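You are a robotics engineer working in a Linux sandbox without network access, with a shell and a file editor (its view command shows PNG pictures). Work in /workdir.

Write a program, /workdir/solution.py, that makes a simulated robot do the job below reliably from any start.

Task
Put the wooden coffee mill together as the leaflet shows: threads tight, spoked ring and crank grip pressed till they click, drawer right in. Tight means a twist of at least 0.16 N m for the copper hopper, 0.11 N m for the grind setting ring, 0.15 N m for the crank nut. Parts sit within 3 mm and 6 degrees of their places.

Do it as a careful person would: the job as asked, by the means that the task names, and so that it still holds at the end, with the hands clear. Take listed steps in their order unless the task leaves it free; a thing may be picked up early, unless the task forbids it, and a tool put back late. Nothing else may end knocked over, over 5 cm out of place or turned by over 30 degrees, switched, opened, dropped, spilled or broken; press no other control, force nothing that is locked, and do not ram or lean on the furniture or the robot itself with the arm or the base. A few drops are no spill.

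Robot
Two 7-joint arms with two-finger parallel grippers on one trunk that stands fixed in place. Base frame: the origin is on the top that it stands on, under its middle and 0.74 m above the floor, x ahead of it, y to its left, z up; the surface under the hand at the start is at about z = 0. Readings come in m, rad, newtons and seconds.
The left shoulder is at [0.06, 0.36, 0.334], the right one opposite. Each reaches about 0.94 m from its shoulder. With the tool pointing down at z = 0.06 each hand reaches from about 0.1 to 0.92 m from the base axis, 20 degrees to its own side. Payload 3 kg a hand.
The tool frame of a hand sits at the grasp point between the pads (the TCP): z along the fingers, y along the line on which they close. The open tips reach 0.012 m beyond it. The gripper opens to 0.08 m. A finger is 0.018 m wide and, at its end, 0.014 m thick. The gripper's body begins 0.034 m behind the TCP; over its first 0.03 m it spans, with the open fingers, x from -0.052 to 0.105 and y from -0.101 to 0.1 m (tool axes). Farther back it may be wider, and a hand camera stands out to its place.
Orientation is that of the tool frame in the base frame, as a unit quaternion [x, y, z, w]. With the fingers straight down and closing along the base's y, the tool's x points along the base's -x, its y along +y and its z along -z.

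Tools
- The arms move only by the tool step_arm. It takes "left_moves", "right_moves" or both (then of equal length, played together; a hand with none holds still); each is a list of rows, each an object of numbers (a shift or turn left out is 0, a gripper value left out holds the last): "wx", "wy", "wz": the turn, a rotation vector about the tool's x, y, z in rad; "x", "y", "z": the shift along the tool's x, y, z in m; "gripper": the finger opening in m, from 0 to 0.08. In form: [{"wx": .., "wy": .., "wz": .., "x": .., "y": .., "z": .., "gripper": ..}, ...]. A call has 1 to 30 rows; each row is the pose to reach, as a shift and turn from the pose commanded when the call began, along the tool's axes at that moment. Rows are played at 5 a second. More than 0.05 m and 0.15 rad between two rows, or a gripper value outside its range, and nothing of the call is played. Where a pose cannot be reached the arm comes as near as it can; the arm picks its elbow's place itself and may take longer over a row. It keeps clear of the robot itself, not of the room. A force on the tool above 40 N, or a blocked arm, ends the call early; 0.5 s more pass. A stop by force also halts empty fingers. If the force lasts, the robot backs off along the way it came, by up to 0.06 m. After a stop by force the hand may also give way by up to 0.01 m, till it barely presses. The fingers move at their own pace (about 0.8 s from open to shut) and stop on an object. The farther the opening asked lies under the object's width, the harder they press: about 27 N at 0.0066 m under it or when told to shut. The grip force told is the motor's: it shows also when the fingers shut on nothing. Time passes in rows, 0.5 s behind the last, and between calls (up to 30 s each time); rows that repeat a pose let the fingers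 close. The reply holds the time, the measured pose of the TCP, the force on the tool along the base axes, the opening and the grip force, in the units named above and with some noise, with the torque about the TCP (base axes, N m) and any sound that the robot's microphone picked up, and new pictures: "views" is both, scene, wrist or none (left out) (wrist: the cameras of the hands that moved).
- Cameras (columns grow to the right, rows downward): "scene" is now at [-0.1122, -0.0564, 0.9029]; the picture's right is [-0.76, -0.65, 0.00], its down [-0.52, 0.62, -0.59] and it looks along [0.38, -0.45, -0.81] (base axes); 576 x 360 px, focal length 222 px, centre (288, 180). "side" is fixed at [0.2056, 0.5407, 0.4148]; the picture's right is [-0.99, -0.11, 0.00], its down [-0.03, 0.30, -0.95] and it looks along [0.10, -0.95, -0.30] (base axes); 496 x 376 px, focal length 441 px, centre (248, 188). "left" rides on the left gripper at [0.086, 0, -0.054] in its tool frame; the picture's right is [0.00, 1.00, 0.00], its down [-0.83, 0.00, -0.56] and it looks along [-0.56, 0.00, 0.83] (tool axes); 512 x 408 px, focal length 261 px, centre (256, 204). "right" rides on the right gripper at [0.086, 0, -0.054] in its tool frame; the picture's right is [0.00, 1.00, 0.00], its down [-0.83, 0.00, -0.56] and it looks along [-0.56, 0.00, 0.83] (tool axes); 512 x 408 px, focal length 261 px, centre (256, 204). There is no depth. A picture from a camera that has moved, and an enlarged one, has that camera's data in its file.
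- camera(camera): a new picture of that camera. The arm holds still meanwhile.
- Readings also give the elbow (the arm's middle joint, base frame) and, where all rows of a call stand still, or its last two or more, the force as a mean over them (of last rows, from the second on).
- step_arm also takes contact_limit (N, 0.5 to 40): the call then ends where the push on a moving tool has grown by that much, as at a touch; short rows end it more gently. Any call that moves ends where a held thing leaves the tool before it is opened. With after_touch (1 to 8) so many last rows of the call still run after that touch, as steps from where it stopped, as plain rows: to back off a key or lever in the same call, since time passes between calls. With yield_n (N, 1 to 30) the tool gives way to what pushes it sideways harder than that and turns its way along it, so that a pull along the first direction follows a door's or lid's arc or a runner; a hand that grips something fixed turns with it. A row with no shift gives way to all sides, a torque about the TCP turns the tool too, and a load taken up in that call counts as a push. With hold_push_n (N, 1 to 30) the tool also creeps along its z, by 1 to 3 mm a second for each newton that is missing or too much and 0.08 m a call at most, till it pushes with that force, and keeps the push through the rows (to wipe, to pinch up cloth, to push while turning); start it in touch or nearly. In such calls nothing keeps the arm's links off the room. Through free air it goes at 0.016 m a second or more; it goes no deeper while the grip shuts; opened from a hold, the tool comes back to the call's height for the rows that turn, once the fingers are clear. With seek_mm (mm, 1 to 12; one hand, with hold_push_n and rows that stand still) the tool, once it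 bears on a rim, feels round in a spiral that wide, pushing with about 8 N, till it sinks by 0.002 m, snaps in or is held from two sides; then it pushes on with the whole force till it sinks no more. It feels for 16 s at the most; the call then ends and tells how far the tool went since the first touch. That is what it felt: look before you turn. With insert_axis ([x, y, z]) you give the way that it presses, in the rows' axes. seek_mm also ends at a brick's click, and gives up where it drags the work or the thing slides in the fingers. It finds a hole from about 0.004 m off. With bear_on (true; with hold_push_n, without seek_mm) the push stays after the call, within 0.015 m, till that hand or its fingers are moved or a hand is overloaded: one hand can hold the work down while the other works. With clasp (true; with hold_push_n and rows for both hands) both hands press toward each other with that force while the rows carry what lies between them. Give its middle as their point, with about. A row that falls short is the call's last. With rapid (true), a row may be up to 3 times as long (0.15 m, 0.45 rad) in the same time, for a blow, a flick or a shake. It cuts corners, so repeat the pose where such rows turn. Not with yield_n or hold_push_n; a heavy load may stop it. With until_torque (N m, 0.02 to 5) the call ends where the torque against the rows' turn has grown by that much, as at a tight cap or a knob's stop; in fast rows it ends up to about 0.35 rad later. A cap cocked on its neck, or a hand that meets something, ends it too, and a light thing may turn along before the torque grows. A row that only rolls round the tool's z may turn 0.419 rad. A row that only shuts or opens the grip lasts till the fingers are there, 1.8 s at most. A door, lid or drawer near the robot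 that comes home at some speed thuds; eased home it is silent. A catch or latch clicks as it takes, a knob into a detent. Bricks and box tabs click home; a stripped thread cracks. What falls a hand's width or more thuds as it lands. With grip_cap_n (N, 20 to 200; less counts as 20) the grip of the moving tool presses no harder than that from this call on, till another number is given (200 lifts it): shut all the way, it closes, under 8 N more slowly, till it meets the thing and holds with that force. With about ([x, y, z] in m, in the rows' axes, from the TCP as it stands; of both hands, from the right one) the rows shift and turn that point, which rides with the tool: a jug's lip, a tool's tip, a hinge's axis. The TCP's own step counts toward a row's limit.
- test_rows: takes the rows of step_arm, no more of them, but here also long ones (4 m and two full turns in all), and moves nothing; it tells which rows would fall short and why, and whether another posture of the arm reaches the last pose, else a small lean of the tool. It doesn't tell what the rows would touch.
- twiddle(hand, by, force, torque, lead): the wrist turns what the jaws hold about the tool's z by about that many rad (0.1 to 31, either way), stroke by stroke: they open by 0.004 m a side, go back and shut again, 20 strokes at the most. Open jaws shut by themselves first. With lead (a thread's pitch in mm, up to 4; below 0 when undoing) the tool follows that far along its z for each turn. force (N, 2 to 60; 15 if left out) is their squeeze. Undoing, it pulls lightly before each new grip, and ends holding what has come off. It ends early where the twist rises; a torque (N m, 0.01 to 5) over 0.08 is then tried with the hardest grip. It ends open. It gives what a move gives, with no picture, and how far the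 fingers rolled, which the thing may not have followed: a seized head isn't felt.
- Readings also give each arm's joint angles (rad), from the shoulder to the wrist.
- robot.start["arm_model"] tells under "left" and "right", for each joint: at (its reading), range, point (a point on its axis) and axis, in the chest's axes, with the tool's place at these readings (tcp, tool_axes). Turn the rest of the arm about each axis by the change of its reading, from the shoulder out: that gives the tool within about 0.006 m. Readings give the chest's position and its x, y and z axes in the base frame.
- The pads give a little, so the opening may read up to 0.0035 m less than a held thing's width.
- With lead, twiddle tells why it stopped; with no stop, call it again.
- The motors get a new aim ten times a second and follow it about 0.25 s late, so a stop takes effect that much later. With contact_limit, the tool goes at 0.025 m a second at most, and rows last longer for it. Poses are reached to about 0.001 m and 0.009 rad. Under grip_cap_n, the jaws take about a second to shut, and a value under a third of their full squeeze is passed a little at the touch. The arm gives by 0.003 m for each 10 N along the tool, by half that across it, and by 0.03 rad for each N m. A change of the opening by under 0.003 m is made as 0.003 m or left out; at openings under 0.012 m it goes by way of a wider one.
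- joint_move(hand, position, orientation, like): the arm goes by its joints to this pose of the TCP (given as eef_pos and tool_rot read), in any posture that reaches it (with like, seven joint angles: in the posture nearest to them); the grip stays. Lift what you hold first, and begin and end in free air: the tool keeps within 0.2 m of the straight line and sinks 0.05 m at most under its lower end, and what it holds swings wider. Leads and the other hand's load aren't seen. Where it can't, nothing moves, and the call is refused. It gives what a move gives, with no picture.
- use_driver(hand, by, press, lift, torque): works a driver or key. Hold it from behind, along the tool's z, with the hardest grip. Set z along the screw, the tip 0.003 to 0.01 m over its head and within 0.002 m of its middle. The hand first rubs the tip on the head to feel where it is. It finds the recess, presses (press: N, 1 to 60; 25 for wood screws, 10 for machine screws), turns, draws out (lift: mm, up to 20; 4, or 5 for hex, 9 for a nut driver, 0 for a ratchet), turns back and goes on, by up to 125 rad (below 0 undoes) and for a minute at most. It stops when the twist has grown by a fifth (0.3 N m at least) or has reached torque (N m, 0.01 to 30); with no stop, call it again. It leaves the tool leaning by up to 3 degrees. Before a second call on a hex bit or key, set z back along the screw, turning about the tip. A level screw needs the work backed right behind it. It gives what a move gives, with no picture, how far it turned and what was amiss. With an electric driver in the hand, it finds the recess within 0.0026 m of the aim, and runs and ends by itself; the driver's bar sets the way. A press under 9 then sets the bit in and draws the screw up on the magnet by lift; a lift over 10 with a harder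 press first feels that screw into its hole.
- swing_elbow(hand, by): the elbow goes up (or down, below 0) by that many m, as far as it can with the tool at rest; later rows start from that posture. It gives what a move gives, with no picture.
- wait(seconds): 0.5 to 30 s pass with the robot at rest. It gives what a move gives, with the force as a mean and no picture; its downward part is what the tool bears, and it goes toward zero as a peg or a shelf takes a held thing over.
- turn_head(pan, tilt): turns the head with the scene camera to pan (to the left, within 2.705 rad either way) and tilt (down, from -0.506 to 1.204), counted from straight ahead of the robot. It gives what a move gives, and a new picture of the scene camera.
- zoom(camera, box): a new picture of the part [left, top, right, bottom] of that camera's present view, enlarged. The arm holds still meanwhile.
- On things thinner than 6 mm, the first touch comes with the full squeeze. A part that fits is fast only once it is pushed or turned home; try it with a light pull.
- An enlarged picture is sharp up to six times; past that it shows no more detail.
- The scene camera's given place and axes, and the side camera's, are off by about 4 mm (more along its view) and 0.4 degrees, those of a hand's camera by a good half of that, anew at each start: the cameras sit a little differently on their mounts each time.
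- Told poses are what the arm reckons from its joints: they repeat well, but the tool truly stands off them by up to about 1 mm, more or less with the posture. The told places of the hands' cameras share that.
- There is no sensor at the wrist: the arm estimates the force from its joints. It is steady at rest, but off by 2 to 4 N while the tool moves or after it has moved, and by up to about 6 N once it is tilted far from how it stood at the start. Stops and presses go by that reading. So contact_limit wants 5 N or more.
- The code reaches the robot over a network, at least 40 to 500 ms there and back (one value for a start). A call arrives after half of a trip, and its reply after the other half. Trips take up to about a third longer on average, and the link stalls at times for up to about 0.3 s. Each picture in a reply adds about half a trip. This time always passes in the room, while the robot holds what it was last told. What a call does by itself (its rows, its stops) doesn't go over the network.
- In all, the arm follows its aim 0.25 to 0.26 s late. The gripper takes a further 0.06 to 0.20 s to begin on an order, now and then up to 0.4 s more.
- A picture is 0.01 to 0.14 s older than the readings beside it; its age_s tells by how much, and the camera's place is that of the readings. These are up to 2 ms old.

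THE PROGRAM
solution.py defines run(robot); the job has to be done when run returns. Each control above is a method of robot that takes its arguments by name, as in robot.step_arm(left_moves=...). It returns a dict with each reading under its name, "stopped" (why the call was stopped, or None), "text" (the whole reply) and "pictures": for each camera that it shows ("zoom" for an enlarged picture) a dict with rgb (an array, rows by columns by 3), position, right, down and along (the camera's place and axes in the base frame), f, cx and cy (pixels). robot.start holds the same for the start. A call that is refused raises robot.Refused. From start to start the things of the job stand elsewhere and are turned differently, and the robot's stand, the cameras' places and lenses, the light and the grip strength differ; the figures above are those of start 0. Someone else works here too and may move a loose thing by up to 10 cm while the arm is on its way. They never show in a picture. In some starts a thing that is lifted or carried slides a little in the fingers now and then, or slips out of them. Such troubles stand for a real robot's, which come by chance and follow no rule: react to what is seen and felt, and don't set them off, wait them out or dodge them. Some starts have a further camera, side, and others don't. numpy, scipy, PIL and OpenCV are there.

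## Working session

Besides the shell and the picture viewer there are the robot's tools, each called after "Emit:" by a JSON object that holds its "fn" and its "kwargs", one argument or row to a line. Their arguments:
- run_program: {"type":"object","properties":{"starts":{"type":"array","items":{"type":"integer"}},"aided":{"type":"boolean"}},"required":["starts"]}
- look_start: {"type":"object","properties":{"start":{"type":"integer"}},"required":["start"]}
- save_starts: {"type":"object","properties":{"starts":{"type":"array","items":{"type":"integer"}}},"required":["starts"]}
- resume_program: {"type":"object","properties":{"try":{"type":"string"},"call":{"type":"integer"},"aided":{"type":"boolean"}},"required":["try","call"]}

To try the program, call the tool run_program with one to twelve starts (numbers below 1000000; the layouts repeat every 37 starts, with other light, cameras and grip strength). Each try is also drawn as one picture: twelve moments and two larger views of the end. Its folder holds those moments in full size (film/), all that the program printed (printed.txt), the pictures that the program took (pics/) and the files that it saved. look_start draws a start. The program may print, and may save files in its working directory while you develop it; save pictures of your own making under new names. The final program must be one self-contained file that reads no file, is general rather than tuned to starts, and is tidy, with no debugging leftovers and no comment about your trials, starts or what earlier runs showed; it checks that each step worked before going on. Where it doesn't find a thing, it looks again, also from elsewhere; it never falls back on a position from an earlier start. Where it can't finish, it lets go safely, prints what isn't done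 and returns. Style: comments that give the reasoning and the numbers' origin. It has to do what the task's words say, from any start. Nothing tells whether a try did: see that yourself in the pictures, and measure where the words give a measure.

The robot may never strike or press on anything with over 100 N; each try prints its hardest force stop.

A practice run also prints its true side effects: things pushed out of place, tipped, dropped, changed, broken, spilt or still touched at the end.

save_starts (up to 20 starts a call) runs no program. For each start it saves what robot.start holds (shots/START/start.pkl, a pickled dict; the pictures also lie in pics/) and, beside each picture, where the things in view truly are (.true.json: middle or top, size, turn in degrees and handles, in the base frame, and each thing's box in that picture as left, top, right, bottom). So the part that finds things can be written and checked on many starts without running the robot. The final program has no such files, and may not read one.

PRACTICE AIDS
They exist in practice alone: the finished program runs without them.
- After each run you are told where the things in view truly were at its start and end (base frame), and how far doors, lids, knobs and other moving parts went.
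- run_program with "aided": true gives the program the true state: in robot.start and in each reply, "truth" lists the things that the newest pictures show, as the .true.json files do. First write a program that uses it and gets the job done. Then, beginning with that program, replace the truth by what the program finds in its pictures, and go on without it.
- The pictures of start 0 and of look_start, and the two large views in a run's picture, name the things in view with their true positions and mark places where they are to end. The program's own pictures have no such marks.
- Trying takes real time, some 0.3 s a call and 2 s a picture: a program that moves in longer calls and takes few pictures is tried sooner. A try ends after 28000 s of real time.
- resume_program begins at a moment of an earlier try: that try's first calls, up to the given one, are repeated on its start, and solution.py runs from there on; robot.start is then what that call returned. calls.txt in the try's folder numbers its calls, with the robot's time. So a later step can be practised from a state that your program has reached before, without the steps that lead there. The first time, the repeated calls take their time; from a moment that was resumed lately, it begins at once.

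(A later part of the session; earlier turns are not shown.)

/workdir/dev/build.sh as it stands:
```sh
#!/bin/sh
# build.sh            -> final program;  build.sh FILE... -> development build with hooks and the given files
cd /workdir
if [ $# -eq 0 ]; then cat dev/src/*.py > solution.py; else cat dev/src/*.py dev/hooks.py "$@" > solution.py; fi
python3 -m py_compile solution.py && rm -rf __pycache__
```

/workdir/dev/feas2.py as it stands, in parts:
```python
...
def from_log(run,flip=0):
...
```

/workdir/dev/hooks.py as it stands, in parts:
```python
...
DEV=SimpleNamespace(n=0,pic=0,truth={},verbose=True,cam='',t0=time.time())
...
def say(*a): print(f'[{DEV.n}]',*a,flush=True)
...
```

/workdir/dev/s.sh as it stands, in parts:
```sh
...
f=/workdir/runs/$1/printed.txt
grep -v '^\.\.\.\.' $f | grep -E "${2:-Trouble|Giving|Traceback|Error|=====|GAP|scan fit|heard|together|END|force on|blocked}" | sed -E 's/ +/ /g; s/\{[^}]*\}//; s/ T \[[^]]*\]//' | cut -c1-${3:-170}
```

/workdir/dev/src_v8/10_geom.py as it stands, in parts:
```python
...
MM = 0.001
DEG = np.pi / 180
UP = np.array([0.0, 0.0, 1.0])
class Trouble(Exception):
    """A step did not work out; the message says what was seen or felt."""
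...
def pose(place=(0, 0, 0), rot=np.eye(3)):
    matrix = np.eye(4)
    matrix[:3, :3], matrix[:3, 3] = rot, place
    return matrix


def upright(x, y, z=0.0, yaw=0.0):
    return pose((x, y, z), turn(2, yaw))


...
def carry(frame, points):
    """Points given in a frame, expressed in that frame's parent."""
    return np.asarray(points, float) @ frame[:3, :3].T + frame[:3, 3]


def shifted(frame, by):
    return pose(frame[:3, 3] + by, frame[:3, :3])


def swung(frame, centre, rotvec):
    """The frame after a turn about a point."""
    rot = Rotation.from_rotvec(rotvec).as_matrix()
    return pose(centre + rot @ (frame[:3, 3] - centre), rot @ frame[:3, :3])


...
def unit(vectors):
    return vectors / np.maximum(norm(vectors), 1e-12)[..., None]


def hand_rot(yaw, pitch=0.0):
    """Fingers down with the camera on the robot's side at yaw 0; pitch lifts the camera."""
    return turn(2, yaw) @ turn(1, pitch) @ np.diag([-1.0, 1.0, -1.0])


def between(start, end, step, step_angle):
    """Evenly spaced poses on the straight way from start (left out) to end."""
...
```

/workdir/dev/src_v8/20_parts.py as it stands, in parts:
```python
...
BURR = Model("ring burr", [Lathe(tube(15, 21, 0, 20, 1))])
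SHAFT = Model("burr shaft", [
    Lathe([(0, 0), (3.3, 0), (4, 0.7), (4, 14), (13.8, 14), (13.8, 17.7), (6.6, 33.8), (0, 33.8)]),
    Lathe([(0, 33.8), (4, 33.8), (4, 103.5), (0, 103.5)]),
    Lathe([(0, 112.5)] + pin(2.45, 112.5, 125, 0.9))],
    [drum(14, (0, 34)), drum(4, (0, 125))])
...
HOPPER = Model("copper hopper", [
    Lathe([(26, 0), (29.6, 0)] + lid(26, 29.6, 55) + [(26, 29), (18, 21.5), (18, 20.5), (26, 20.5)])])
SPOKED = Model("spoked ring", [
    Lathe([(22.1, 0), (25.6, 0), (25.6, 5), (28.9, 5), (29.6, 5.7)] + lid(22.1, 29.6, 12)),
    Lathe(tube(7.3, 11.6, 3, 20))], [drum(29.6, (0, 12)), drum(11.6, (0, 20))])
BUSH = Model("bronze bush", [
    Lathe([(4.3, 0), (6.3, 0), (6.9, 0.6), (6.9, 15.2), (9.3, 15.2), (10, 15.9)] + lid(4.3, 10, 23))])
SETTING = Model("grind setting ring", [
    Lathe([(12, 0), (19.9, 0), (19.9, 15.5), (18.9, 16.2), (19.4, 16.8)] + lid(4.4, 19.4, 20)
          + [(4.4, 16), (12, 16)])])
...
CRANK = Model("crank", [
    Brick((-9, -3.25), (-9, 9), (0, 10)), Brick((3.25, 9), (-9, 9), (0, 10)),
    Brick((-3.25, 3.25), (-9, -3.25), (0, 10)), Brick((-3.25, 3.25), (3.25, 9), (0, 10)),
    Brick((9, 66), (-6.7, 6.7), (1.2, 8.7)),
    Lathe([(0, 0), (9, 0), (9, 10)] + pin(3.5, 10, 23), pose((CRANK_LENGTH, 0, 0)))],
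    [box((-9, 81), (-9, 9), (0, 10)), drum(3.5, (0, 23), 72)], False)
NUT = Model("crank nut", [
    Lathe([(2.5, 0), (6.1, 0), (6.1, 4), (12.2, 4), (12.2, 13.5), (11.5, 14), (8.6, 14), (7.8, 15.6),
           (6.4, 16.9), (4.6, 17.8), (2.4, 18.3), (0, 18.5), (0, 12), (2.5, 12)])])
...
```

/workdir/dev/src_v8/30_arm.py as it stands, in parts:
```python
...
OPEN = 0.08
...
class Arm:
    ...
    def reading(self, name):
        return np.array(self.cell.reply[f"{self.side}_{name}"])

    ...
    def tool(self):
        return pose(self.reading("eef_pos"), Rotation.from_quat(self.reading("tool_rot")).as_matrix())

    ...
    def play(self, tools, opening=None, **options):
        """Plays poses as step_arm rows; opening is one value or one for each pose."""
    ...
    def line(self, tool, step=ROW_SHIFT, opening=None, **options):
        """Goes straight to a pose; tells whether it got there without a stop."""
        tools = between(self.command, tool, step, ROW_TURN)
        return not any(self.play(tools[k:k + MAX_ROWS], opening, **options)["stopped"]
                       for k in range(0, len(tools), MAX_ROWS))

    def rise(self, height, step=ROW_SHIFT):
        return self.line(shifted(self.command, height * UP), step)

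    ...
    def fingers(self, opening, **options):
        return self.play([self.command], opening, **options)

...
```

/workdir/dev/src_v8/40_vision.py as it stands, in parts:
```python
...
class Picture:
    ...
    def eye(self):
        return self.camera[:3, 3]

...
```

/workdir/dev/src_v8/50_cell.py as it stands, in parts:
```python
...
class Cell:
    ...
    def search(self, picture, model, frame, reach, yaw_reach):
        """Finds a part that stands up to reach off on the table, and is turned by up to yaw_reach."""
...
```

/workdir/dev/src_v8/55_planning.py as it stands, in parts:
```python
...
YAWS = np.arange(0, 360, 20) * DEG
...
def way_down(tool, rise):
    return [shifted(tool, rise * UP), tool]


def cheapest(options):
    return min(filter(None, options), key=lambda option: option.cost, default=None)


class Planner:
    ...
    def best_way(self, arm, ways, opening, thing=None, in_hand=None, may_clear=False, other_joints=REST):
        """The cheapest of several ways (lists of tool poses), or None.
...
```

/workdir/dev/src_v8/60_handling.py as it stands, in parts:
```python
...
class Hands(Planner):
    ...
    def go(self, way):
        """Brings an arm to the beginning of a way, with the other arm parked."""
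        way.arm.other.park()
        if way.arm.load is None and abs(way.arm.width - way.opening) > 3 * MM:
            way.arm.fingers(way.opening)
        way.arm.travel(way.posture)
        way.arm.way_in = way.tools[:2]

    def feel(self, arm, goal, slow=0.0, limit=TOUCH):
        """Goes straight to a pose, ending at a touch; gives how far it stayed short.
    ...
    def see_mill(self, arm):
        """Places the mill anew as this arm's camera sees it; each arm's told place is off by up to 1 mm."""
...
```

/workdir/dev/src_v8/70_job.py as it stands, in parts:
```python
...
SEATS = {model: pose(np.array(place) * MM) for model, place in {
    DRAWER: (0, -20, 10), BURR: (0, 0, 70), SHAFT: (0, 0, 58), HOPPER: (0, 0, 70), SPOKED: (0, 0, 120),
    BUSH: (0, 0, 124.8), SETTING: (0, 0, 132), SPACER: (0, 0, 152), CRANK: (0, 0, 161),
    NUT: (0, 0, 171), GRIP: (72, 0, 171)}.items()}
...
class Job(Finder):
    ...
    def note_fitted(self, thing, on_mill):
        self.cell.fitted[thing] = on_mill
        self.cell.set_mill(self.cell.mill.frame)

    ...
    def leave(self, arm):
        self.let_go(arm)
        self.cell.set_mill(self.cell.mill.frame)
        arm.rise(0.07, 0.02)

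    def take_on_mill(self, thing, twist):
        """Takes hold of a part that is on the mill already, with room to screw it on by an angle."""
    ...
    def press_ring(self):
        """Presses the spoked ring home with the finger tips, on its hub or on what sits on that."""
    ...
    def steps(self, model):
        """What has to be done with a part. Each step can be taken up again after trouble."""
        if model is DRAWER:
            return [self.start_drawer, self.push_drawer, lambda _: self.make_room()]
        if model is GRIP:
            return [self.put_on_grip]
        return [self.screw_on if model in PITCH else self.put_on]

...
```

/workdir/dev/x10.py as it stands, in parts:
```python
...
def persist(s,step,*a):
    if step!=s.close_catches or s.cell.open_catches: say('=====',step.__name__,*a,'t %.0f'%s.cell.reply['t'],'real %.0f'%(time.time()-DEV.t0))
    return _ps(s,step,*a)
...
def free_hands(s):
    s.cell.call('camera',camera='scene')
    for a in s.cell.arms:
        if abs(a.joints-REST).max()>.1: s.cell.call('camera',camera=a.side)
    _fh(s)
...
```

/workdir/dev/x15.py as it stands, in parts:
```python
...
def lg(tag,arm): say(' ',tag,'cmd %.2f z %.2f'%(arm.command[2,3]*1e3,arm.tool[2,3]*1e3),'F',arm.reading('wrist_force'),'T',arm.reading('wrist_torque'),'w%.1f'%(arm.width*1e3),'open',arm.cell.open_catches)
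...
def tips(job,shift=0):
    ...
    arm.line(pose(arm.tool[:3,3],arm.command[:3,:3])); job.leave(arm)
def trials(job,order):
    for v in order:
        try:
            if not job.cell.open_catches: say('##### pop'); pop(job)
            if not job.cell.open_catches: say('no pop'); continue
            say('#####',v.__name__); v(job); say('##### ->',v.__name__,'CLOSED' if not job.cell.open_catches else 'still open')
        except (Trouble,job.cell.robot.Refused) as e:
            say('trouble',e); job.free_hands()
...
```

```bash
cd /workdir
python3 - <<'EOF'
s=open('/workdir/dev/x15.py').read()
s=s[:s.index('def trials')]+'''
def dz(arm,d,rows=2,**k): return arm.play([shifted(arm.command,d*MM*(i+1)/rows*UP) for i in range(rows)],**k)
def heard(r): return 'heard' in r['text']
def twist(arm):
    base=arm.command; out=[arm.reading('wrist_torque')[2]]
    for a in (0.05,0.1,0.15,0.2):
        arm.play([base@upright(0,0,0,a)]*2); out.append(arm.reading('wrist_torque')[2])
    arm.fingers(arm.hold.opening); out.append(arm.reading('wrist_torque')[2]); arm.play(between(arm.command,base,1,0.1)); arm.fingers(0)
    say('  TWIST',np.array(out))
def pull(job,extra):
    cell=job.cell; arm=job.take_on_mill(cell.things[SETTING],0.2); twist(arm); lg('held '+arm.side,arm); z=arm.tool[2,3]; n=0
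    for n in range(1,12):
        r=dz(arm,1); lg('pull',arm)
        if heard(r) or arm.tool[2,3]-z>0.0022: break
    if extra: dz(arm,extra); lg('extra',arm); n+=extra
    return arm,n
def release(job,arm,n):
    arm.fingers(arm.hold.opening); lg('opened',arm); job.leave(arm)
def down(job,arm,limit=34,step=2):
    for _ in range(20):
        r=dz(arm,-step,4); lg('push',arm)
        if heard(r) or r['stopped'] or arm.reading('wrist_force')[2]>limit: return
def t_grip(job):
    arm,n=pull(job,0); down(job,arm,28); arm.fingers(arm.hold.opening); lg('opened',arm); job.leave(arm)
def t_tips(job,extra=0):
    release(job,*pull(job,extra)); arm=tips(job); down(job,arm,31); arm.rise(0.06,0.02)
def t_far(job): t_tips(job,4)
def t_fast(job):
    release(job,*pull(job,0)); arm=tips(job); dz(arm,-20,4,contact_limit=28); lg('fast',arm); arm.rise(0.06,0.02)
def t_regrip(job):
    release(job,*pull(job,0)); arm=job.take_on_mill(job.cell.things[SETTING],0.2); twist(arm); lg('held',arm); down(job,arm,28); arm.fingers(arm.hold.opening); job.leave(arm)
def run(robot):
    DEV.verbose=False
    try:
        job=Job(Cell(robot)); cell=job.cell; job.persist(job.survey)
        a=cell.mill.frame[1,3]<-0.15
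        for m in (BURR,SHAFT,HOPPER,SPOKED,BUSH,SETTING):
            for step in job.steps(m): job.persist(step,cell.things[m])
        for v in ([t_tips,t_grip,t_far,t_fast,t_regrip,t_tips,t_grip] if a else [t_grip,t_fast,t_tips,t_regrip,t_far,t_tips,t_grip]):
            say('#####',v.__name__)
            try: v(job)
            except (Trouble,robot.Refused) as e: say('trouble',e); job.free_hands()
    except Exception: traceback.print_exc(file=__import__('sys').stdout,limit=-3)
    say('END real %.0f'%(time.time()-DEV.t0)); print('.'*2400)
'''
open('/workdir/dev/x16.py','w').write(s)
EOF
sh dev/build.sh dev/x10.py dev/x16.py; grep -v '^\.\.\.\.' runs/045_start43/printed.txt | sed -E 's/ +/ /g' | tail -14 | cut -c1-150;  grep -v '^\.\.\.\.' runs/042_start30/printed.txt | sed -E 's/ +/ /g; s/\{[^}]*\}//; s/ T \[[^]]*\]//' | tail -22 | cut -c1-170
```

```text
[535] fit084 mill at [ 406.97 -170.52 0.04] yaw -97.4 tilt 0.0 share 0.83 
[536] fit085 spoked ring at [ 407.14 -170.27 120.52] yaw -17.4 tilt 0.0 share 0.94 
[536] GAP spoked ring 0.5
[537] fit086 crank grip at [396.37 -99.12 170.34] yaw 98.4 tilt 0.0 share 0.74 
[537] GAP crank grip -0.7
A catch sits in its place and bears the full push, but its click was not heard.
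[537] ===== aim_crank crank grip t 1398 real 2134
[540] fit087 mill at [ 407.18 -170.17 0.02] yaw -97.3 tilt 0.0 share 0.84 
[541] fit088 crank at [ 407.21 -169.62 161.34] yaw 98.9 tilt 0.9 share 0.93 
[545] fit089 mill at [ 407.55 -169.86 0.23] yaw -97.5 tilt 0.0 share 0.83 
[558] fit090 mill at [ 408.56 -170.41 0.24] yaw -97.2 tilt 0.0 share 0.88 
[559] fit091 crank at [ 408.8 -170.82 161.44] yaw -97.3 tilt 1.1 share 0.91 
The coffee mill is put together.
[564] END real 2304 cpu 318 MB 228
[582] fit079 mill at [417.23 -95.28 -0.18] yaw -70.5 tilt 0.0 share 0.83 ERR [0.2 1.7] along 1.7 side r
[585] step_arm r  [417.9 -94.6 163.8] F [-2.0, 1.3, 3.0] w 31.6 | stopped in row 19 (right hand): touch
[593] step_arm r  [417. -95.2 163.9] F [-3.0, -0.3, 4.9] w 31.9 | stopped in row 4 (right hand): the force on the tool passed its limit at 41 N (the readings are from aft
Trouble: a catch has sprung open. Trying again.
[609] fit080 mill at [418.52 -96.48 -0.3 ] yaw -70.8 tilt 0.0 share 0.89 ERR [1.5 0.5] along 1.6 side s
[609] scan fit081 None holde 0.96 grip 0.81 t84 | missing ['crank grip'] 4s
[613] scan fit082 left grip 0.80 t84 | missing [] 3s
[618] fit083 mill at [417.43 -98.39 -1.15] yaw -70.4 tilt 0.0 share 0.76 ERR [ 0.4 -1.4] along 1.4 side l
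[621] step_arm l  [417.3 -98.8 163.8] F [0.0, 1.8, 2.6] w 31.3 | stopped in row 19 (left hand): touch
[630] step_arm l  [418.6 -99.3 164. ] F [0.5, 1.9, 3.7] w 31.3 | stopped in row 4 (left hand): the force on the tool passed its limit at 41 N (the readings are from after
Trouble: a catch has sprung open. Trying again.
[638] fit084 mill at [417.07 -97.24 -0.51] yaw -70.9 tilt 0.0 share 0.70 ERR [ 0.1 -0.2] along 0.2 side l
[641] step_arm l  [417.4 -97. 164.2] F [-0.7, 0.0, 3.9] w 31.0 | stopped in row 19 (left hand): touch
[642] step_arm l  [417.3 -97.1 164.2] F [-0.4, 0.1, 4.2] w 31.0 | stopped in row 4 (left hand): touch
Trouble: a catch has sprung open. Trying again.
[665] fit085 mill at [418.67 -96.38 -0.33] yaw -70.7 tilt 0.0 share 0.86 ERR [1.7 1.6] along 1.7 side s
[665] scan fit086 None holde 0.96 grip 0.81 t84 | missing ['crank grip'] 7s
[670] scan fit087 left grip 0.80 t84 | missing [] 3s
[676] fit088 mill at [417.43 -95.83 -0.24] yaw -70.4 tilt 0.0 share 0.85 ERR [0.4 2.2] along 2.2 side r
[686] step_arm r  [418.1 -95.1 163.7] F [-1.8, -0.3, 2.7] w 31.0 | stopped in row 4 (right hand): the force on the tool passed its limit at 43 N (the readings are from af
Giving up: a catch has sprung open. Not done: crank nut, crank grip
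[692] END real 3289
```

Emit:
{"fn": "run_program", "kwargs": {
  "starts": [43,61],
  "aided": true
}}

```text
start 43: the program ran to its end; ended at 1007 s after 540 calls; force stops 2, the hardest at 40 N; side effects: none; picture: runs/047_start43/film.png
truly, at the start (base frame, m): wooden coffee mill middle [0.41, -0.17, 0.04], turned -90.0 degrees; grounds drawer middle [0.264, -0.414, 0.022], turned 150.0 degrees; ring burr middle [0.284, -0.167, 0.01], turned -28.0 degrees; burr shaft middle [0.425, -0.319, 0.066], turned -100.0 degrees; bronze bush middle [0.513, -0.425, 0.012], turned 180.0 degrees; mill crank middle [0.192, -0.038, 0.012], turned -31.0 degrees; copper hopper middle [0.111, -0.157, 0.028], turned 36.0 degrees; spoked bearing ring middle [0.482, 0.089, 0.01], turned 178.0 degrees; grind setting ring middle [0.431, -0.06, 0.01], turned -28.0 degrees; crank nut middle [0.41, 0.048, 0.009], turned -1.0 degrees; crank grip middle [0.244, 0.038, 0.014], turned -104.0 degrees; leaflet middle [0.622, -0.179, 0.133], turned -90.0 degrees; shaft holder middle [0.418, -0.353, 0.014], turned -100.0 degrees; mesh filter middle [0.44, 0.2, 0.032], turned -90.0 degrees
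truly, at the end (base frame, m): wooden coffee mill middle [0.412, -0.17, 0.04], turned -95.0 degrees; grounds drawer middle [0.264, -0.414, 0.022], turned 150.0 degrees; ring burr middle [0.412, -0.17, 0.08], turned 17.0 degrees; burr shaft middle [0.412, -0.17, 0.121], turned -95.0 degrees; bronze bush middle [0.412, -0.17, 0.138], turned -22.0 degrees; mill crank middle [0.192, -0.038, 0.012], turned -31.0 degrees; copper hopper middle [0.412, -0.17, 0.097], turned -172.0 degrees; spoked bearing ring middle [0.412, -0.17, 0.131], turned 37.0 degrees; grind setting ring middle [0.412, -0.17, 0.143], turned 135.0 degrees; crank nut middle [0.41, 0.048, 0.009], turned -1.0 degrees; crank grip middle [0.244, 0.038, 0.014], turned -104.0 degrees; leaflet middle [0.622, -0.179, 0.133], turned -90.0 degrees; shaft holder middle [0.418, -0.353, 0.014], turned -100.0 degrees; mesh filter middle [0.44, 0.2, 0.032], turned -90.0 degrees; teal dripper middle [0.31, 0.189, 0.033], turned -90.0 degrees
ened cmd 149.70 z 149.70 F [-1.6  0.  -1.4] T [ 0.09 -0.17 -0.02] w54.0 open 1
[531] END real 1050
............................................................................................................................................................................................................................................................................................................................................................................................................................................................................................................................................................................................................................................................................................................................................................................................................................................................................................................................................................................................................................................................................................................................................................................................................................................................................................................................................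....................................................................................................................................................................................................................................................................................................................................................................................................................................................................................................................................................................................................................................................................................................................................................................................................................................................................................................................................................................................................................................................................................................................................................

start 61: the program ran to its end; ended at 1134 s after 543 calls; force stops 1, the hardest at 45 N; side effects: none; picture: runs/047_start61/film.png
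truly, at the start (base frame, m): wooden coffee mill middle [0.408, -0.133, 0.04], turned -89.0 degrees; grounds drawer middle [0.359, -0.439, 0.022], turned 71.0 degrees; ring burr middle [0.186, -0.191, 0.01], turned -43.0 degrees; burr shaft middle [0.437, -0.256, 0.066], turned -99.0 degrees; bronze bush middle [0.336, -0.262, 0.012], turned -137.0 degrees; crank spacer middle [0.352, -0.284, 0.004], turned 89.0 degrees; mill crank middle [0.177, -0.123, 0.012], turned -14.0 degrees; copper hopper middle [0.246, -0.03, 0.028], turned 104.0 degrees; spoked bearing ring middle [0.37, 0.124, 0.01], turned -90.0 degrees; grind setting ring middle [0.403, -0.02, 0.01], turned 113.0 degrees; crank nut middle [0.213, 0.114, 0.009], turned -134.0 degrees; crank grip middle [0.288, 0.066, 0.014], turned -67.0 degrees; leaflet middle [0.605, -0.146, 0.133], turned -92.0 degrees; shaft holder middle [0.431, -0.291, 0.014], turned -99.0 degrees; mesh filter middle [0.44, 0.25, 0.032], turned -90.0 degrees; leaflet middle [0.624, 0.435, 0.133], turned -90.0 degrees
truly, at the end (base frame, m): wooden coffee mill middle [0.407, -0.133, 0.04], turned -94.0 degrees; grounds drawer middle [0.359, -0.439, 0.022], turned 71.0 degrees; ring burr middle [0.408, -0.133, 0.08], turned 163.0 degrees; burr shaft middle [0.408, -0.133, 0.121], turned -94.0 degrees; bronze bush middle [0.407, -0.133, 0.136], turned 86.0 degrees; crank spacer middle [0.352, -0.284, 0.004], turned 89.0 degrees; mill crank middle [0.177, -0.123, 0.012], turned -14.0 degrees; copper hopper middle [0.407, -0.133, 0.097], turned 58.0 degrees; spoked bearing ring middle [0.407, -0.133, 0.13], turned -67.0 degrees; grind setting ring middle [0.407, -0.133, 0.142], turned -23.0 degrees; crank nut middle [0.213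, 0.114, 0.009], turned -134.0 degrees; crank grip middle [0.288, 0.066, 0.014], turned -67.0 degrees; leaflet middle [0.605, -0.146, 0.133], turned -92.0 degrees; shaft holder middle [0.43, -0.291, 0.014], turned -99.0 degrees; teal dripper middle [0.31, 0.239, 0.033], turned -90.0 degrees; mesh filter middle [0.44, 0.25, 0.032], turned -90.0 degrees
ened cmd 150.00 z 152.90 F [-1.  -2.1  0.5] T [ 0.08 -0.07  0.25] w53.3 open 0
[534] END real 1164
...........................................................................................................................................................................................................................................................................................................................................................................................................................................................................................................................................................................................................................................................................................................................................................................................................................................................................................................................................................................................................................................................................................................................................................................................................................................................................................................................................................................................................................................................................................................................................................................................................................................................................................................................................................................................................................................................................................................................................................................................................................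.....................................................................................................................................................................................................................................................................................................................................................................................................................................................................
```

```bash
cd /workdir && cat > dev/cmp.py <<'EOF'
import re,sys
out=[]
for l in open(sys.argv[1]):
    l=re.sub(r' +',' ',l.strip())
    if '#####' in l: out.append('\n'+l.split('] ')[1]); continue
    if not out: continue
    m=re.search(r'\] (.*?) cmd .* z ([\d.]+) F \[(.*?)\]',l)
    if m:
        F=[float(x) for x in m[3].split()]; tag=m[1]
        out.append(('' if tag in('pull','push') and last==tag else '\n '+tag+':')+' %.1f/%.0f'%(float(m[2]),F[2])+('(%.0f)'%(F[0]**2+F[1]**2)**.5 if (F[0]**2+F[1]**2)>16 else '')); last=tag
    elif 'heard' in l: out.append(' <'+re.search(r'heard: (\w+)',l)[1].upper()+'>')
    elif 'TWIST' in l: out.append('\n '+l.split('] ',1)[1]); last=''
    elif 'rouble' in l: out.append('\n '+l)
    if 'passed its limit' in l: out.append(' <40N>')
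print(''.join(out))
EOF
for s in 43 61; do echo "===== $s"; python3 dev/cmp.py runs/047_start$s/printed.txt; done
```

```text
===== 43

##### t_tips
 TWIST [-0.08 0.13 0.18 0.12 0.11 0. ]
 held left: 153.2/-1
 pull: 153.2/-4 153.3/-7 153.3/-10 153.3/-13 153.3/-16 <POP> 157.5/-2
 opened: 159.0/0
 touch left: 165.3/6
 push: 165.2/10(4) 165.1/14(6) 165.0/17(5) 164.9/20(5) 163.9/23(7) 163.9/27(8) 163.9/31(10) 163.8/35(12)
##### t_grip
 TWIST [0.08 0.05 0.02 0.16 0.11 0.11]
 held left: 153.5/0
 pull: 153.9/-1 154.7/0 155.4/-1 156.8/-2
 push: 154.8/-2 154.6/2 154.5/6 154.5/10 154.4/14(5) 154.3/18(7) 154.0/21(9) 153.3/23(8) 151.8/24(10) 150.1/24(10) 148.9/26(10) 148.8/30(10)
 opened: 149.6/-0
##### t_far
 TWIST [ 0.08 0.12 0.13 -0.01 0. 0. ]
 held left: 153.1/0
 pull: 153.7/0 154.9/0 155.7/-1
 extra: 159.4/-1
 opened: 160.7/-1
 touch right: 165.2/-0
 push: 165.1/4 165.0/8 164.9/14 164.7/18 163.8/22(4) 163.7/27(6) 163.7/29(7) 163.6/35(9)
##### t_fast
 TWIST [0.18 0.12 0.14 0.14 0.04 0. ]
 held left: 153.3/-2
 pull: 153.7/-2 154.7/-2 155.6/-2
 opened: 155.6/-1
 touch right: 165.4/1 <40N>
 fast: 164.1/2
##### t_regrip
 TWIST [0.06 0.17 0.19 0.27 0.19 0.04]
 held left: 152.9/-0
 pull: 154.2/-1 154.6/-2 155.3/-2
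 opened: 156.2/-1
 TWIST [0.11 0.13 0.04 0.04 0.06 0.08]
 held: 153.5/-0
 push: 153.5/4 153.4/8 153.2/12(4) 153.2/16(6) 153.1/19(5) 152.9/23(7) 151.7/23(8) 151.7/27(10) 150.9/30(12)
##### t_tips
 TWIST [0.05 0.08 0.12 0.06 0.07 0.07]
 held left: 153.7/-1
 pull: 154.1/-1 155.0/-1 155.6/-2 157.0/-2
 opened: 157.1/-1
 touch right: 165.5/2(5)
 push: 165.3/6(4) 165.2/12(4) 165.1/17(5) 164.8/21(5) <40N> 164.0/3
##### t_grip
 TWIST [0.07 0.12 0.12 0.06 0.04 0.04]
 held left: 152.9/1
 pull: 154.4/-1 154.8/-1 155.8/-1
 push: 154.2/-0 154.1/4 154.1/8(5) 154.0/12(7) 153.9/16(8) 153.9/19(8) 153.6/22(9) 152.8/24(10) 151.2/24(9) 149.7/25(8) 148.8/28(11)
 opened: 149.7/-1
===== 61

##### t_grip
 TWIST [ 0. 0.03 -0.24 -0.09 -0.08 -0.18]
 held right: 153.1/1
 pull: 153.1/-3 153.1/-6 153.1/-10 153.2/-13 154.3/-13 154.4/-14 155.3/-18 156.4/-17
 push: 156.6/-10 156.6/-3 156.6/3 156.5/8(5) 156.5/13(7) 156.3/17(9) 155.3/17(9) 153.9/19(8) 153.6/24(10) 153.4/30(12)
 opened: 152.5/-1
##### t_fast
 TWIST [0.23 0.17 0.28 0.37 0.39 0.29]
 held left: 152.9/1
 pull: 152.9/-2 153.0/-5 153.0/-8 153.0/-11 153.3/-14 155.3/-17
 opened: 154.2/1
 touch right: 164.2/7 <40N>
 fast: 164.2/6
##### t_tips
 TWIST [0.25 0.37 0.32 0.2 0.21 0.21]
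 held left: 153.2/0
 pull: 153.2/-2 153.2/-6 153.2/-9 153.3/-12 153.5/-14 154.7/-14 155.2/-18 157.1/-18
 opened: 155.8/0
 touch right: 164.3/6
 push: 164.2/12(6) 164.2/17(8) 164.1/22(10) 164.1/27(12) 164.0/32(12)
##### t_regrip
 TWIST [0.18 0.24 0.24 0.1 0.1 0.12]
 held left: 153.0/1
 pull: 153.1/-2 153.1/-6 153.1/-9 153.2/-11 153.4/-14 154.5/-14 154.9/-15 156.6/-16
 opened: 155.5/1
 TWIST [0.26 0.43 0.36 0.38 0.27 0.25]
 held: 152.8/1
 push: 152.8/5 152.8/9(5) 152.7/13(7) 152.5/17(9) 151.3/18(8) 149.6/19(7) 148.9/22(8) 148.8/26(10) 148.8/31(13)
##### t_far
 TWIST [0.2 0.32 0.35 0.39 0.4 0.28]
 held left: 152.5/2
 pull: 152.6/-1 152.6/-4 152.6/-8 152.6/-11 153.5/-12 155.2/-16
 extra: 158.9/-16
 opened: 158.1/-1
 touch left: 164.2/5
 push: 164.2/9 164.1/12 164.1/16 164.0/20(5) 164.0/25(7) 164.0/29(9) 163.9/33(11)
##### t_tips
 TWIST [0.26 0.3 0.3 0.33 0.31 0.22]
 held left: 152.9/-0
 pull: 152.9/-3 153.0/-6 153.0/-9 153.0/-12 154.5/-13 155.3/-15
 opened: 154.9/-0
 touch left: 164.4/7
 push: 164.3/11(5) 164.3/15(7) 164.2/19(8) 164.2/22(8) 164.2/26(10) 164.1/31(11) 164.1/35(13)
##### t_grip
 TWIST [0.18 0.29 0.33 0.36 0.34 0.19]
 held left: 153.1/-1
 pull: 153.2/-4 153.2/-7 153.2/-10 153.2/-13 153.5/-16 154.5/-16 155.0/-18 157.1/-17
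 push: 157.3/-11 157.3/-5 157.3/2 157.3/6 157.3/10(5) 157.1/14(7) 155.8/14(7) 154.4/15(5) 154.2/19(8) 154.0/24(10) 153.9/28(12) 153.7/30(13)
 opened: 152.9/0
```

```bash
cd /workdir
sed -n '/^def hand_rot/,/^def /p' dev/src/*.py; sed -n '/    def best_way/,/    def best_grasp/p' dev/src/55_planning.py; sed -n '/^def holds_of/,/^HOLDS/p;/^def make_hold/,/^HOLDS/p' dev/src/55_planning.py | head -70; sed -n '/    def go(/,/    def /p' dev/src/60_handling.py
```

```text
def hand_rot(yaw, pitch=0.0):
    """Fingers down with the camera on the robot's side at yaw 0; pitch lifts the camera."""
    return turn(2, yaw) @ turn(1, pitch) @ np.diag([-1.0, 1.0, -1.0])


def between(start, end, step, step_angle):
    def best_way(self, arm, ways, opening, thing=None, in_hand=None, may_clear=False, other_joints=REST):
        """The cheapest of several ways (lists of tool poses), or None.

        thing is what the hand is after, and in_hand its pose if it is carried. With may_clear,
        loose parts in the way only add to the cost and are named."""
        cell = self.cell
        others = cell.standing([thing])
        movable = cell.loose() if may_clear else []
        rated = []
        for way in ways:
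            tools = along(way, 0.015, 0.2)
            balls = swept(tools, arm.hand_balls(opening, loaded=False))
            if (balls[:, 2] < balls[:, 3] - 0.5 * MM).any():
                continue
            gaps = cell.gaps(balls, others)
            if in_hand is not None:
                skin = np.c_[thing.model.skin, np.full(len(thing.model.skin), LOAD_GAP - HAND_GAP)]
                load = swept(np.array(tools) @ in_hand, skin)
                for other, gap in cell.gaps(load, [t for t in others if t not in cell.fitted]).items():
                    gaps[other] = min(gap, gaps[other])
                balls = np.vstack([balls, load])
            in_way = [other for other in gaps if gaps[other] < HAND_GAP]
            if all(other in movable for other in in_way):
                tightest = min(gap for other, gap in gaps.items() if other not in in_way)
                rated.append(SimpleNamespace(cost=CLEARING_COST * len(in_way) + 100 * max(0.012 - tightest, 0),
                                             arm=arm, tools=way, opening=opening, skew=0, in_way=in_way, room=balls))
        best, blocks = None, cell.blocks()
        for option in sorted(rated, key=lambda option: option.cost):
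            if best and best.cost < option.cost + 1.4:
                break
            posture = arm.best_posture(option.tools, opening, blocks, other_joints)
            if posture:
                option.cost, option.posture = option.cost + posture[0], posture[1]
                best = cheapest([best, option])
        return best

    def best_grasp(self, arm, thing, frame, hold, may_clear, skew=None):
    def go(self, way):
        """Brings an arm to the beginning of a way, with the other arm parked."""
        way.arm.other.park()
        if way.arm.load is None and abs(way.arm.width - way.opening) > 3 * MM:
            way.arm.fingers(way.opening)
        way.arm.travel(way.posture)
        way.arm.way_in = way.tools[:2]

    def feel(self, arm, goal, slow=0.0, limit=TOUCH):
```

```bash
cd /workdir && python3 - <<'EOF'
s=open('/workdir/dev/x16.py').read()
s=s[:s.index('def run(robot)')]+'''
def pull2(job,model):
    cell=job.cell; arm=job.take_on_mill(cell.things[model],0); arm.fingers(0,grip_cap_n=200); lg('held '+arm.side,arm); z=arm.tool[2,3]
    def out(r): return heard(r) or arm.tool[2,3]-z>0.004
    for n in range(1,8):
        r=dz(arm,1); lg('pull',arm)
        if out(r): return arm
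        if arm.reading('wrist_force')[2]<-11: break
    base=arm.command; ax=unit(np.cross(base[:3,1],UP)); rots=[(ax,0.04),(ax,-0.04),(ax,0.08),(ax,-0.08)]
    for a,t in rots:
        r=arm.play([swung(base,base[:3,3],a*t)]*2); lg('tilt',arm)
        if heard(r): break
    else:
        for d in (2,-2,4,-4):
            r=arm.play([shifted(base,d*MM*base[:3,1])]*2); lg('side',arm)
            if heard(r): break
    arm.play([base]*2); lg('level',arm)
    return arm
def rim(job):
    cell=job.cell; ring=cell.things[SPOKED]; edge=pose((0.0084,0,-0.012))
    def ways():
        p=carry(ring.frame,(0,0,0.012+0.006))
        return [way_down(pose(p,hand_rot(yaw,pitch*DEG))@edge,0.06) for yaw in YAWS for pitch in (35,45,55)]
    way=cheapest(job.best_way(arm,ways(),0.056,ring) for arm in cell.arms)
    if way is None: raise Trouble('no rim way')
    arm=way.arm; job.go(way); arm.fingers(OPEN); job.see_mill(arm); arm.fingers(0.048)
    tool=pose(carry(ring.frame,(0,0,0.018)),way.tools[1][:3,:3])@edge; arm.line(shifted(tool,0.045*UP))
    job.feel(arm,shifted(tool,-8*MM*UP),0.012); lg('rimtouch %s %.0f seat %.1f'%(arm.side,np.arcsin(tool[2,0])/DEG,tool[2,3]*1e3-6),arm)
    down(job,arm,31); arm.rise(0.06,0.02)
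def e1(job):
    arm=pull2(job,SPOKED); down(job,arm,28); arm.fingers(arm.hold.opening); job.leave(arm)
def e3(job):
    release(job,pull2(job,SPOKED),0); job.press_ring(); say('  pressed on bush; open',job.cell.open_catches)
    if job.cell.open_catches: say('##### e3 direct'); e1(job)
def e2(job):
    release(job,pull2(job,SETTING),0); rim(job)
def e4(job):
    release(job,pull2(job,SETTING),0); arm=tips(job); down(job,arm,31); arm.rise(0.06,0.02); rim(job)
def run(robot):
    DEV.verbose=False
    def trial(v):
        say('#####',v.__name__)
        try: v(job)
        except (Trouble,robot.Refused) as e: say('trouble',e); job.free_hands()
    try:
        job=Job(Cell(robot)); cell=job.cell; job.persist(job.survey)
        a=cell.mill.frame[1,3]<-0.15
        for m in (BURR,SHAFT,HOPPER,SPOKED,BUSH,SETTING):
            for step in job.steps(m): job.persist(step,cell.things[m])
            if not a and m is SPOKED: trial(e1)
            if not a and m is BUSH: trial(e3)
        for v in ([e2,e2,e4,e2] if a else [e2,e2]): trial(v)
    except Exception: traceback.print_exc(file=__import__('sys').stdout,limit=-3)
    say('END real %.0f'%(time.time()-DEV.t0)); print('.'*2400)
'''
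open('/workdir/dev/x17.py','w').write(s)
EOF
sh dev/build.sh dev/x10.py dev/x17.py; cat dev/feas2.py | head -60
```

```text
from feas import *
ORDER=[MILL,HOLDER,DRAWER,BURR,SHAFT,HOPPER,SPOKED,BUSH,SETTING,SPACER,CRANK,NUT,GRIP]
def from_log(run,flip=0):
    n=int(run.split('start')[1]); c,j=cell_of(n%37); log=open(f'/workdir/runs/{run}/printed.txt').read()
    line=re.search(r'SURVEY tape (\S+) head error \[(.*?)\] (.*)',log); he=np.array(line[2].split(),float)*MM
    for m,item in zip(ORDER,line[3].split(';')):
        a=re.search(r'\[(.*?)\] y(\S+) t(\S+)',item); xy=np.array(a[1].split(),float)*MM; yaw=float(a[2])*DEG+np.pi*flip*(m is MILL)
        f=upright(0,0,0,yaw)@(m.resting(m.on_side) if float(a[3])>30 else np.eye(4))
        if float(a[3])>30: f=upright(0,0,0,yaw-yaw_of(f))@f
        f[:2,3]+=xy-carry(f,m.middle)[:2]; f[2,3]+=SHAFT_IN_HOLDER*(m is SHAFT); c.things[m].frame=f
    ls=[shifted(upright(*(np.array(a[1].split(),float)*MM),float(a[2])*DEG),he) for a in re.finditer(r'leaflet at \[(.*?)\] yaw (\S+)',log)][:2]
    j.furnish(float(line[1]),ls); return c,j
if __name__=='__main__':
  for arg in sys.argv[1:]:
    run,_,flip=arg.partition(':'); print('=== ',run); t0=time.time(); c,j=from_log(run,bool(flip))
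    try: whole(c,j); print('RESULT',run,FAILS or 'ok','%.0fs'%(time.time()-t0),c.mill.middle,flush=True)
    except Exception as e: print('RESULT',run,'FAIL',repr(e)); traceback.print_exc(file=sys.stdout)
    FAILS.clear()
```

```bash
cd /workdir && cat > dev/t28.py <<'EOF'
from feas2 import *
for run in ('045_start43','045_start61'):
  for upto in (SETTING,NUT):
    c,j=from_log(run)
    for m in SEATS:
        j.note_fitted(c.things[m],(upright(0,0,0,np.pi+1.3) if m is CRANK else np.eye(4))@SEATS[m])
        if m is upto: break
    ring=c.things[SPOKED]; edge=pose((0.0084,0,-0.012)); p=carry(ring.frame,(0,0,0.018))
    for pitch in (35,45,55):
        r=[j.best_way(arm,[way_down(pose(p,hand_rot(yaw,pitch*DEG))@edge,0.06) for yaw in YAWS],0.056,ring) for arm in c.arms]
        print(run,upto.name,pitch,[w and round(w.cost,1) for w in r])
EOF
timeout 200 python3 dev/t28.py 2>&1 | tail -14
```

```text
045_start43 grind setting ring 35 [np.float64(1.2), np.float64(0.8)]
045_start43 grind setting ring 45 [np.float64(1.3), np.float64(0.9)]
045_start43 grind setting ring 55 [np.float64(1.3), np.float64(1.5)]
045_start43 crank nut 35 [None, None]
045_start43 crank nut 45 [np.float64(1.5), np.float64(0.9)]
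045_start43 crank nut 55 [np.float64(1.8), np.float64(1.5)]
045_start61 grind setting ring 35 [np.float64(1.1), np.float64(0.8)]
045_start61 grind setting ring 45 [np.float64(1.7), np.float64(1.1)]
045_start61 grind setting ring 55 [np.float64(1.5), np.float64(1.4)]
045_start61 crank nut 35 [None, None]
045_start61 crank nut 45 [np.float64(1.5), np.float64(1.0)]
045_start61 crank nut 55 [np.float64(1.9), np.float64(1.5)]
```

Emit:
{"fn": "run_program", "kwargs": {
  "starts": [43,61],
  "aided": true
}}

```text
start 43: the program ran to its end; ended at 1621 s after 992 calls; force stops 0; side effects: none; picture: runs/048_start43/film.png
truly, at the start (base frame, m): wooden coffee mill middle [0.41, -0.17, 0.04], turned -90.0 degrees; grounds drawer middle [0.264, -0.414, 0.022], turned 150.0 degrees; ring burr middle [0.284, -0.167, 0.01], turned -28.0 degrees; burr shaft middle [0.425, -0.319, 0.066], turned -100.0 degrees; bronze bush middle [0.513, -0.425, 0.012], turned 180.0 degrees; mill crank middle [0.192, -0.038, 0.012], turned -31.0 degrees; copper hopper middle [0.111, -0.157, 0.028], turned 36.0 degrees; spoked bearing ring middle [0.482, 0.089, 0.01], turned 178.0 degrees; grind setting ring middle [0.431, -0.06, 0.01], turned -28.0 degrees; crank nut middle [0.41, 0.048, 0.009], turned -1.0 degrees; crank grip middle [0.244, 0.038, 0.014], turned -104.0 degrees; leaflet middle [0.622, -0.179, 0.133], turned -90.0 degrees; shaft holder middle [0.418, -0.353, 0.014], turned -100.0 degrees; mesh filter middle [0.44, 0.2, 0.032], turned -90.0 degrees
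truly, at the end (base frame, m): wooden coffee mill middle [0.41, -0.17, 0.04], turned -90.0 degrees; grounds drawer middle [0.264, -0.414, 0.022], turned 150.0 degrees; ring burr middle [0.351, -0.168, 0.02], turned -112.0 degrees; burr shaft middle [0.425, -0.319, 0.066], turned -100.0 degrees; bronze bush middle [0.513, -0.425, 0.012], turned 180.0 degrees; crank spacer middle [0.177, -0.249, 0.004], turned 9.0 degrees; mill crank middle [0.192, -0.038, 0.012], turned -31.0 degrees; copper hopper middle [0.111, -0.157, 0.028], turned 36.0 degrees; spoked bearing ring middle [0.482, 0.089, 0.01], turned 178.0 degrees; grind setting ring middle [0.431, -0.06, 0.01], turned -28.0 degrees; crank nut middle [0.41, 0.048, 0.009], turned -1.0 degrees; crank grip middle [0.244, 0.038, 0.014], turned -104.0 degrees; teal dripper middle [0.31, 0.189, 0.033], turned -90.0 degrees; mesh filter middle [0.44, 0.2, 0.032], turned -90.0 degrees; leaflet middle [0.622, -0.179, 0.133], turned -90.0 degrees; shaft holder middle [0.418, -0.353, 0.014], turned -100.0 degrees
(trouble) from trouble
<run_path>.Trouble: the ring burr is nowhere to be seen
[946] END real 1141
.........................................................................................................................................................................................................................................................................................................................................................................................................................................................................................................................................................................................................................................................................................................................................................................................................................................................................................................................................................................................................................................................................................................................................................................................................................................................................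.......................................................................................................................................................................................................................................................................................................................................................................................................................................................................................................................................................................................................................................................................................................................................................................................................................................................................................................................................................................................................................................................................................................................................................................................................................

start 61: the program ran to its end; ended at 902 s after 410 calls; force stops 0; side effects: none; picture: runs/048_start61/film.png
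truly, at the start (base frame, m): wooden coffee mill middle [0.408, -0.133, 0.04], turned -89.0 degrees; grounds drawer middle [0.359, -0.439, 0.022], turned 71.0 degrees; ring burr middle [0.186, -0.191, 0.01], turned -43.0 degrees; burr shaft middle [0.437, -0.256, 0.066], turned -99.0 degrees; bronze bush middle [0.336, -0.262, 0.012], turned -137.0 degrees; crank spacer middle [0.352, -0.284, 0.004], turned 89.0 degrees; mill crank middle [0.177, -0.123, 0.012], turned -14.0 degrees; copper hopper middle [0.246, -0.03, 0.028], turned 104.0 degrees; spoked bearing ring middle [0.37, 0.124, 0.01], turned -90.0 degrees; grind setting ring middle [0.403, -0.02, 0.01], turned 113.0 degrees; crank nut middle [0.213, 0.114, 0.009], turned -134.0 degrees; crank grip middle [0.288, 0.066, 0.014], turned -67.0 degrees; leaflet middle [0.605, -0.146, 0.133], turned -92.0 degrees; shaft holder middle [0.431, -0.291, 0.014], turned -99.0 degrees; mesh filter middle [0.44, 0.25, 0.032], turned -90.0 degrees; leaflet middle [0.624, 0.435, 0.133], turned -90.0 degrees
truly, at the end (base frame, m): wooden coffee mill middle [0.405, -0.134, 0.04], turned -94.0 degrees; grounds drawer middle [0.359, -0.439, 0.022], turned 71.0 degrees; ring burr middle [0.405, -0.134, 0.08], turned -149.0 degrees; burr shaft middle [0.405, -0.134, 0.121], turned -94.0 degrees; bronze bush middle [0.405, -0.134, 0.136], turned 142.0 degrees; crank spacer middle [0.352, -0.284, 0.004], turned 89.0 degrees; mill crank middle [0.177, -0.123, 0.012], turned -14.0 degrees; copper hopper middle [0.405, -0.134, 0.097], turned -161.0 degrees; spoked bearing ring middle [0.405, -0.134, 0.13], turned -127.0 degrees; grind setting ring middle [0.405, -0.134, 0.142], turned 14.0 degrees; crank nut middle [0.213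, 0.114, 0.009], turned -134.0 degrees; crank grip middle [0.288, 0.066, 0.014], turned -67.0 degrees; leaflet middle [0.605, -0.146, 0.133], turned -92.0 degrees; shaft holder middle [0.43, -0.291, 0.014], turned -99.0 degrees; teal dripper middle [0.31, 0.239, 0.033], turned -90.0 degrees; mesh filter middle [0.44, 0.25, 0.032], turned -90.0 degrees
 push cmd 145.80 z 145.80 F [ 1.2 -0.1 19. ] T [ 0.03 -0.02  0.11] w48.0 open 0
[402] END real 781
...........................................................................................................................................................................................................................................................................................................................................................................................................................................................................................................................................................................................................................................................................................................................................................................................................................................................................................................................................................................................................................................................................................................................................................................................................................................................................................................................................................................................................................................................................................................................................................................................................................................................................................................................................................................................................................................................................................................................................................................................................................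.....................................................................................................................................................................................................................................................................................................................................................................................................................................................................
```

```bash
cd /workdir && for s in 43 61; do echo "===== $s"; python3 dev/cmp.py runs/048_start$s/printed.txt; grep "pressed on bush" runs/048_start$s/printed.txt; done
```

```text
===== 43

===== 61

##### e1
 held left: 147.2/1
 pull: 147.2/-1 147.2/-5 147.2/-9 147.2/-12 <POP>
 tilt: 151.6/0
 level: 150.9/2
 push: 149.7/2 148.9/4 148.4/8 148.2/12 148.2/17 148.1/19 <SNAP> 147.1/22(5)
##### e3
 held right: 147.1/-1(5)
 pull: 147.1/-4 147.1/-8 147.2/-11 147.0/-14(5) <POP>
 tilt: 151.5/-2
 level: 148.3/4(5)
 opened: 148.3/0 <SNAP>
##### e2
 held left: 153.4/2
 pull: 153.4/-1 153.4/-4 153.4/-8 153.6/-11 154.8/-9 155.8/-10 156.0/-13
 tilt: 156.4/-13
 tilt: 157.9/-11
 tilt: 160.0/-5(5)
 [367] trouble row 1 steps farther than a row can; nothing moved
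##### e2
 held left: 153.2/1
 pull: 153.2/-2 153.2/-5 153.2/-8 153.3/-12 <POP>
 tilt: 156.5/-2
 level: 157.0/-2
 opened: 157.1/-1
 rimtouch left 55 seat 145.7: 147.2/2
 push: 147.1/6 147.1/10 146.9/14 146.8/17 <SNAP> 145.8/19
[314]   pressed on bush; open 0
```

```bash
cd /workdir
grep -v '^\.\.\.\.' runs/048_start43/printed.txt | sed -E 's/ +/ /g; s/\{[^}]*\}//; s/ T \[[^]]*\]//' | awk '/put_on ring burr/{p=1} p' | cut -c1-170 | head -24
```

```text
[47] ===== put_on ring burr t 86 real 92
[47] plan ring burr left cost 2.6+1.7 w42 pitch 0 skew 0 in way [] uses [('r', 1.5), ('l', 1.7)] 0.8s
[54] fit015 ring burr at [ 283.17 -166.74 0.03] yaw 0.0 tilt 0.0 share 0.94 ERR [-0.8 0.3] along -0.8 side l
[59] joint_move l  [ 319.6 -172.2 120. ] F [-1.1, -1.0, 1.1] w 0.0 | stopped (left hand): the held thing left the tool; the commanded pose is now the measured one
Trouble: the ring burr slipped out of the fingers. Trying again.
[66] fit016 ring burr at [ 349.42 -142.45 69.94] yaw -90.1 tilt 0.0 share 0.42 ERR [-1.6 25.5] along -1.5 side l
[66] fit017 ring burr at [ 420.85 -108.59 69.84] yaw -90.1 tilt 0.0 share 0.51 ERR [69.9 59.4] along 69.9 side l
[66] fit018 ring burr at [ 422.91 -108.47 69.88] yaw -90.1 tilt 0.0 share 0.51 ERR [71.9 59.5] along 72.0 side l
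[66] fit019 ring burr at [ 389.95 -169.91 69.92] yaw -90.1 tilt 0.0 share 0.60 ERR [38.9 -1.9] along 38.9 side l
[66] fit020 ring burr at [ 470.97 -194.04 69.83] yaw -90.1 tilt 0.0 share 0.58 ERR [120. -26.] along 119.9 side l
[66] fit021 ring burr at [ 348.95 -197.62 69.95] yaw -90.1 tilt 0.0 share 0.43 ERR [ -2.1 -29.6] along -2.1 side l
[66] fit022 ring burr at [ 415.01 -231.7 69.92] yaw -90.1 tilt 0.0 share 0.35 ERR [ 64. -63.7] along 63.9 side l
[66] fit023 ring burr at [ 470.81 -194.04 69.84] yaw -90.1 tilt 0.0 share 0.60 ERR [119.8 -26. ] along 119.8 side l
[67] fit024 ring burr at [ 387.71 -169.26 69.95] yaw -90.1 tilt 0.0 share 0.66 ERR [36.7 -1.3] along 36.7 side l
[67] scan fit025 left burr 0.00 | missing ['ring burr'] 3s
[75] fit026 ring burr at [ 395.6 -117.81 69.76] yaw -90.1 tilt 0.0 share 0.44 ERR [44.6 50.2] along 57.6 side r
[75] fit027 ring burr at [ 398.85 -114.36 69.69] yaw -90.1 tilt 0.0 share 0.45 ERR [47.9 53.6] along 61.6 side r
[75] fit028 ring burr at [ 453.08 -112.17 69.82] yaw -90.1 tilt 0.0 share 0.00 ERR [102.1 55.8] along 73.8 side r
[75] fit029 ring burr at [ 395.96 -179.55 69.82] yaw -90.1 tilt 0.0 share 0.52 ERR [ 45. -11.5] along -3.0 side r
[75] fit030 ring burr at [ 441.35 -160.46 69.84] yaw -90.1 tilt 0.0 share 0.30 ERR [90.3 7.5] along 24.2 side r
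[75] fit031 ring burr at [ 395.25 -183.58 69.8 ] yaw -90.1 tilt 0.0 share 0.47 ERR [ 44.2 -15.6] along -7.1 side r
[75] fit032 ring burr at [ 403.03 -183.31 69.88] yaw -90.1 tilt 0.0 share 0.56 ERR [ 52. -15.3] along -5.4 side r
[75] fit033 ring burr at [ 433.84 -209.76 69.78] yaw -90.1 tilt 0.0 share 0.30 ERR [ 82.8 -41.8] along -25.7 side r
[76] fit034 ring burr at [ 404.43 -180.89 69.89] yaw -90.1 tilt 0.0 share 0.49 ERR [ 53.4 -12.9] along -2.8 side r
```

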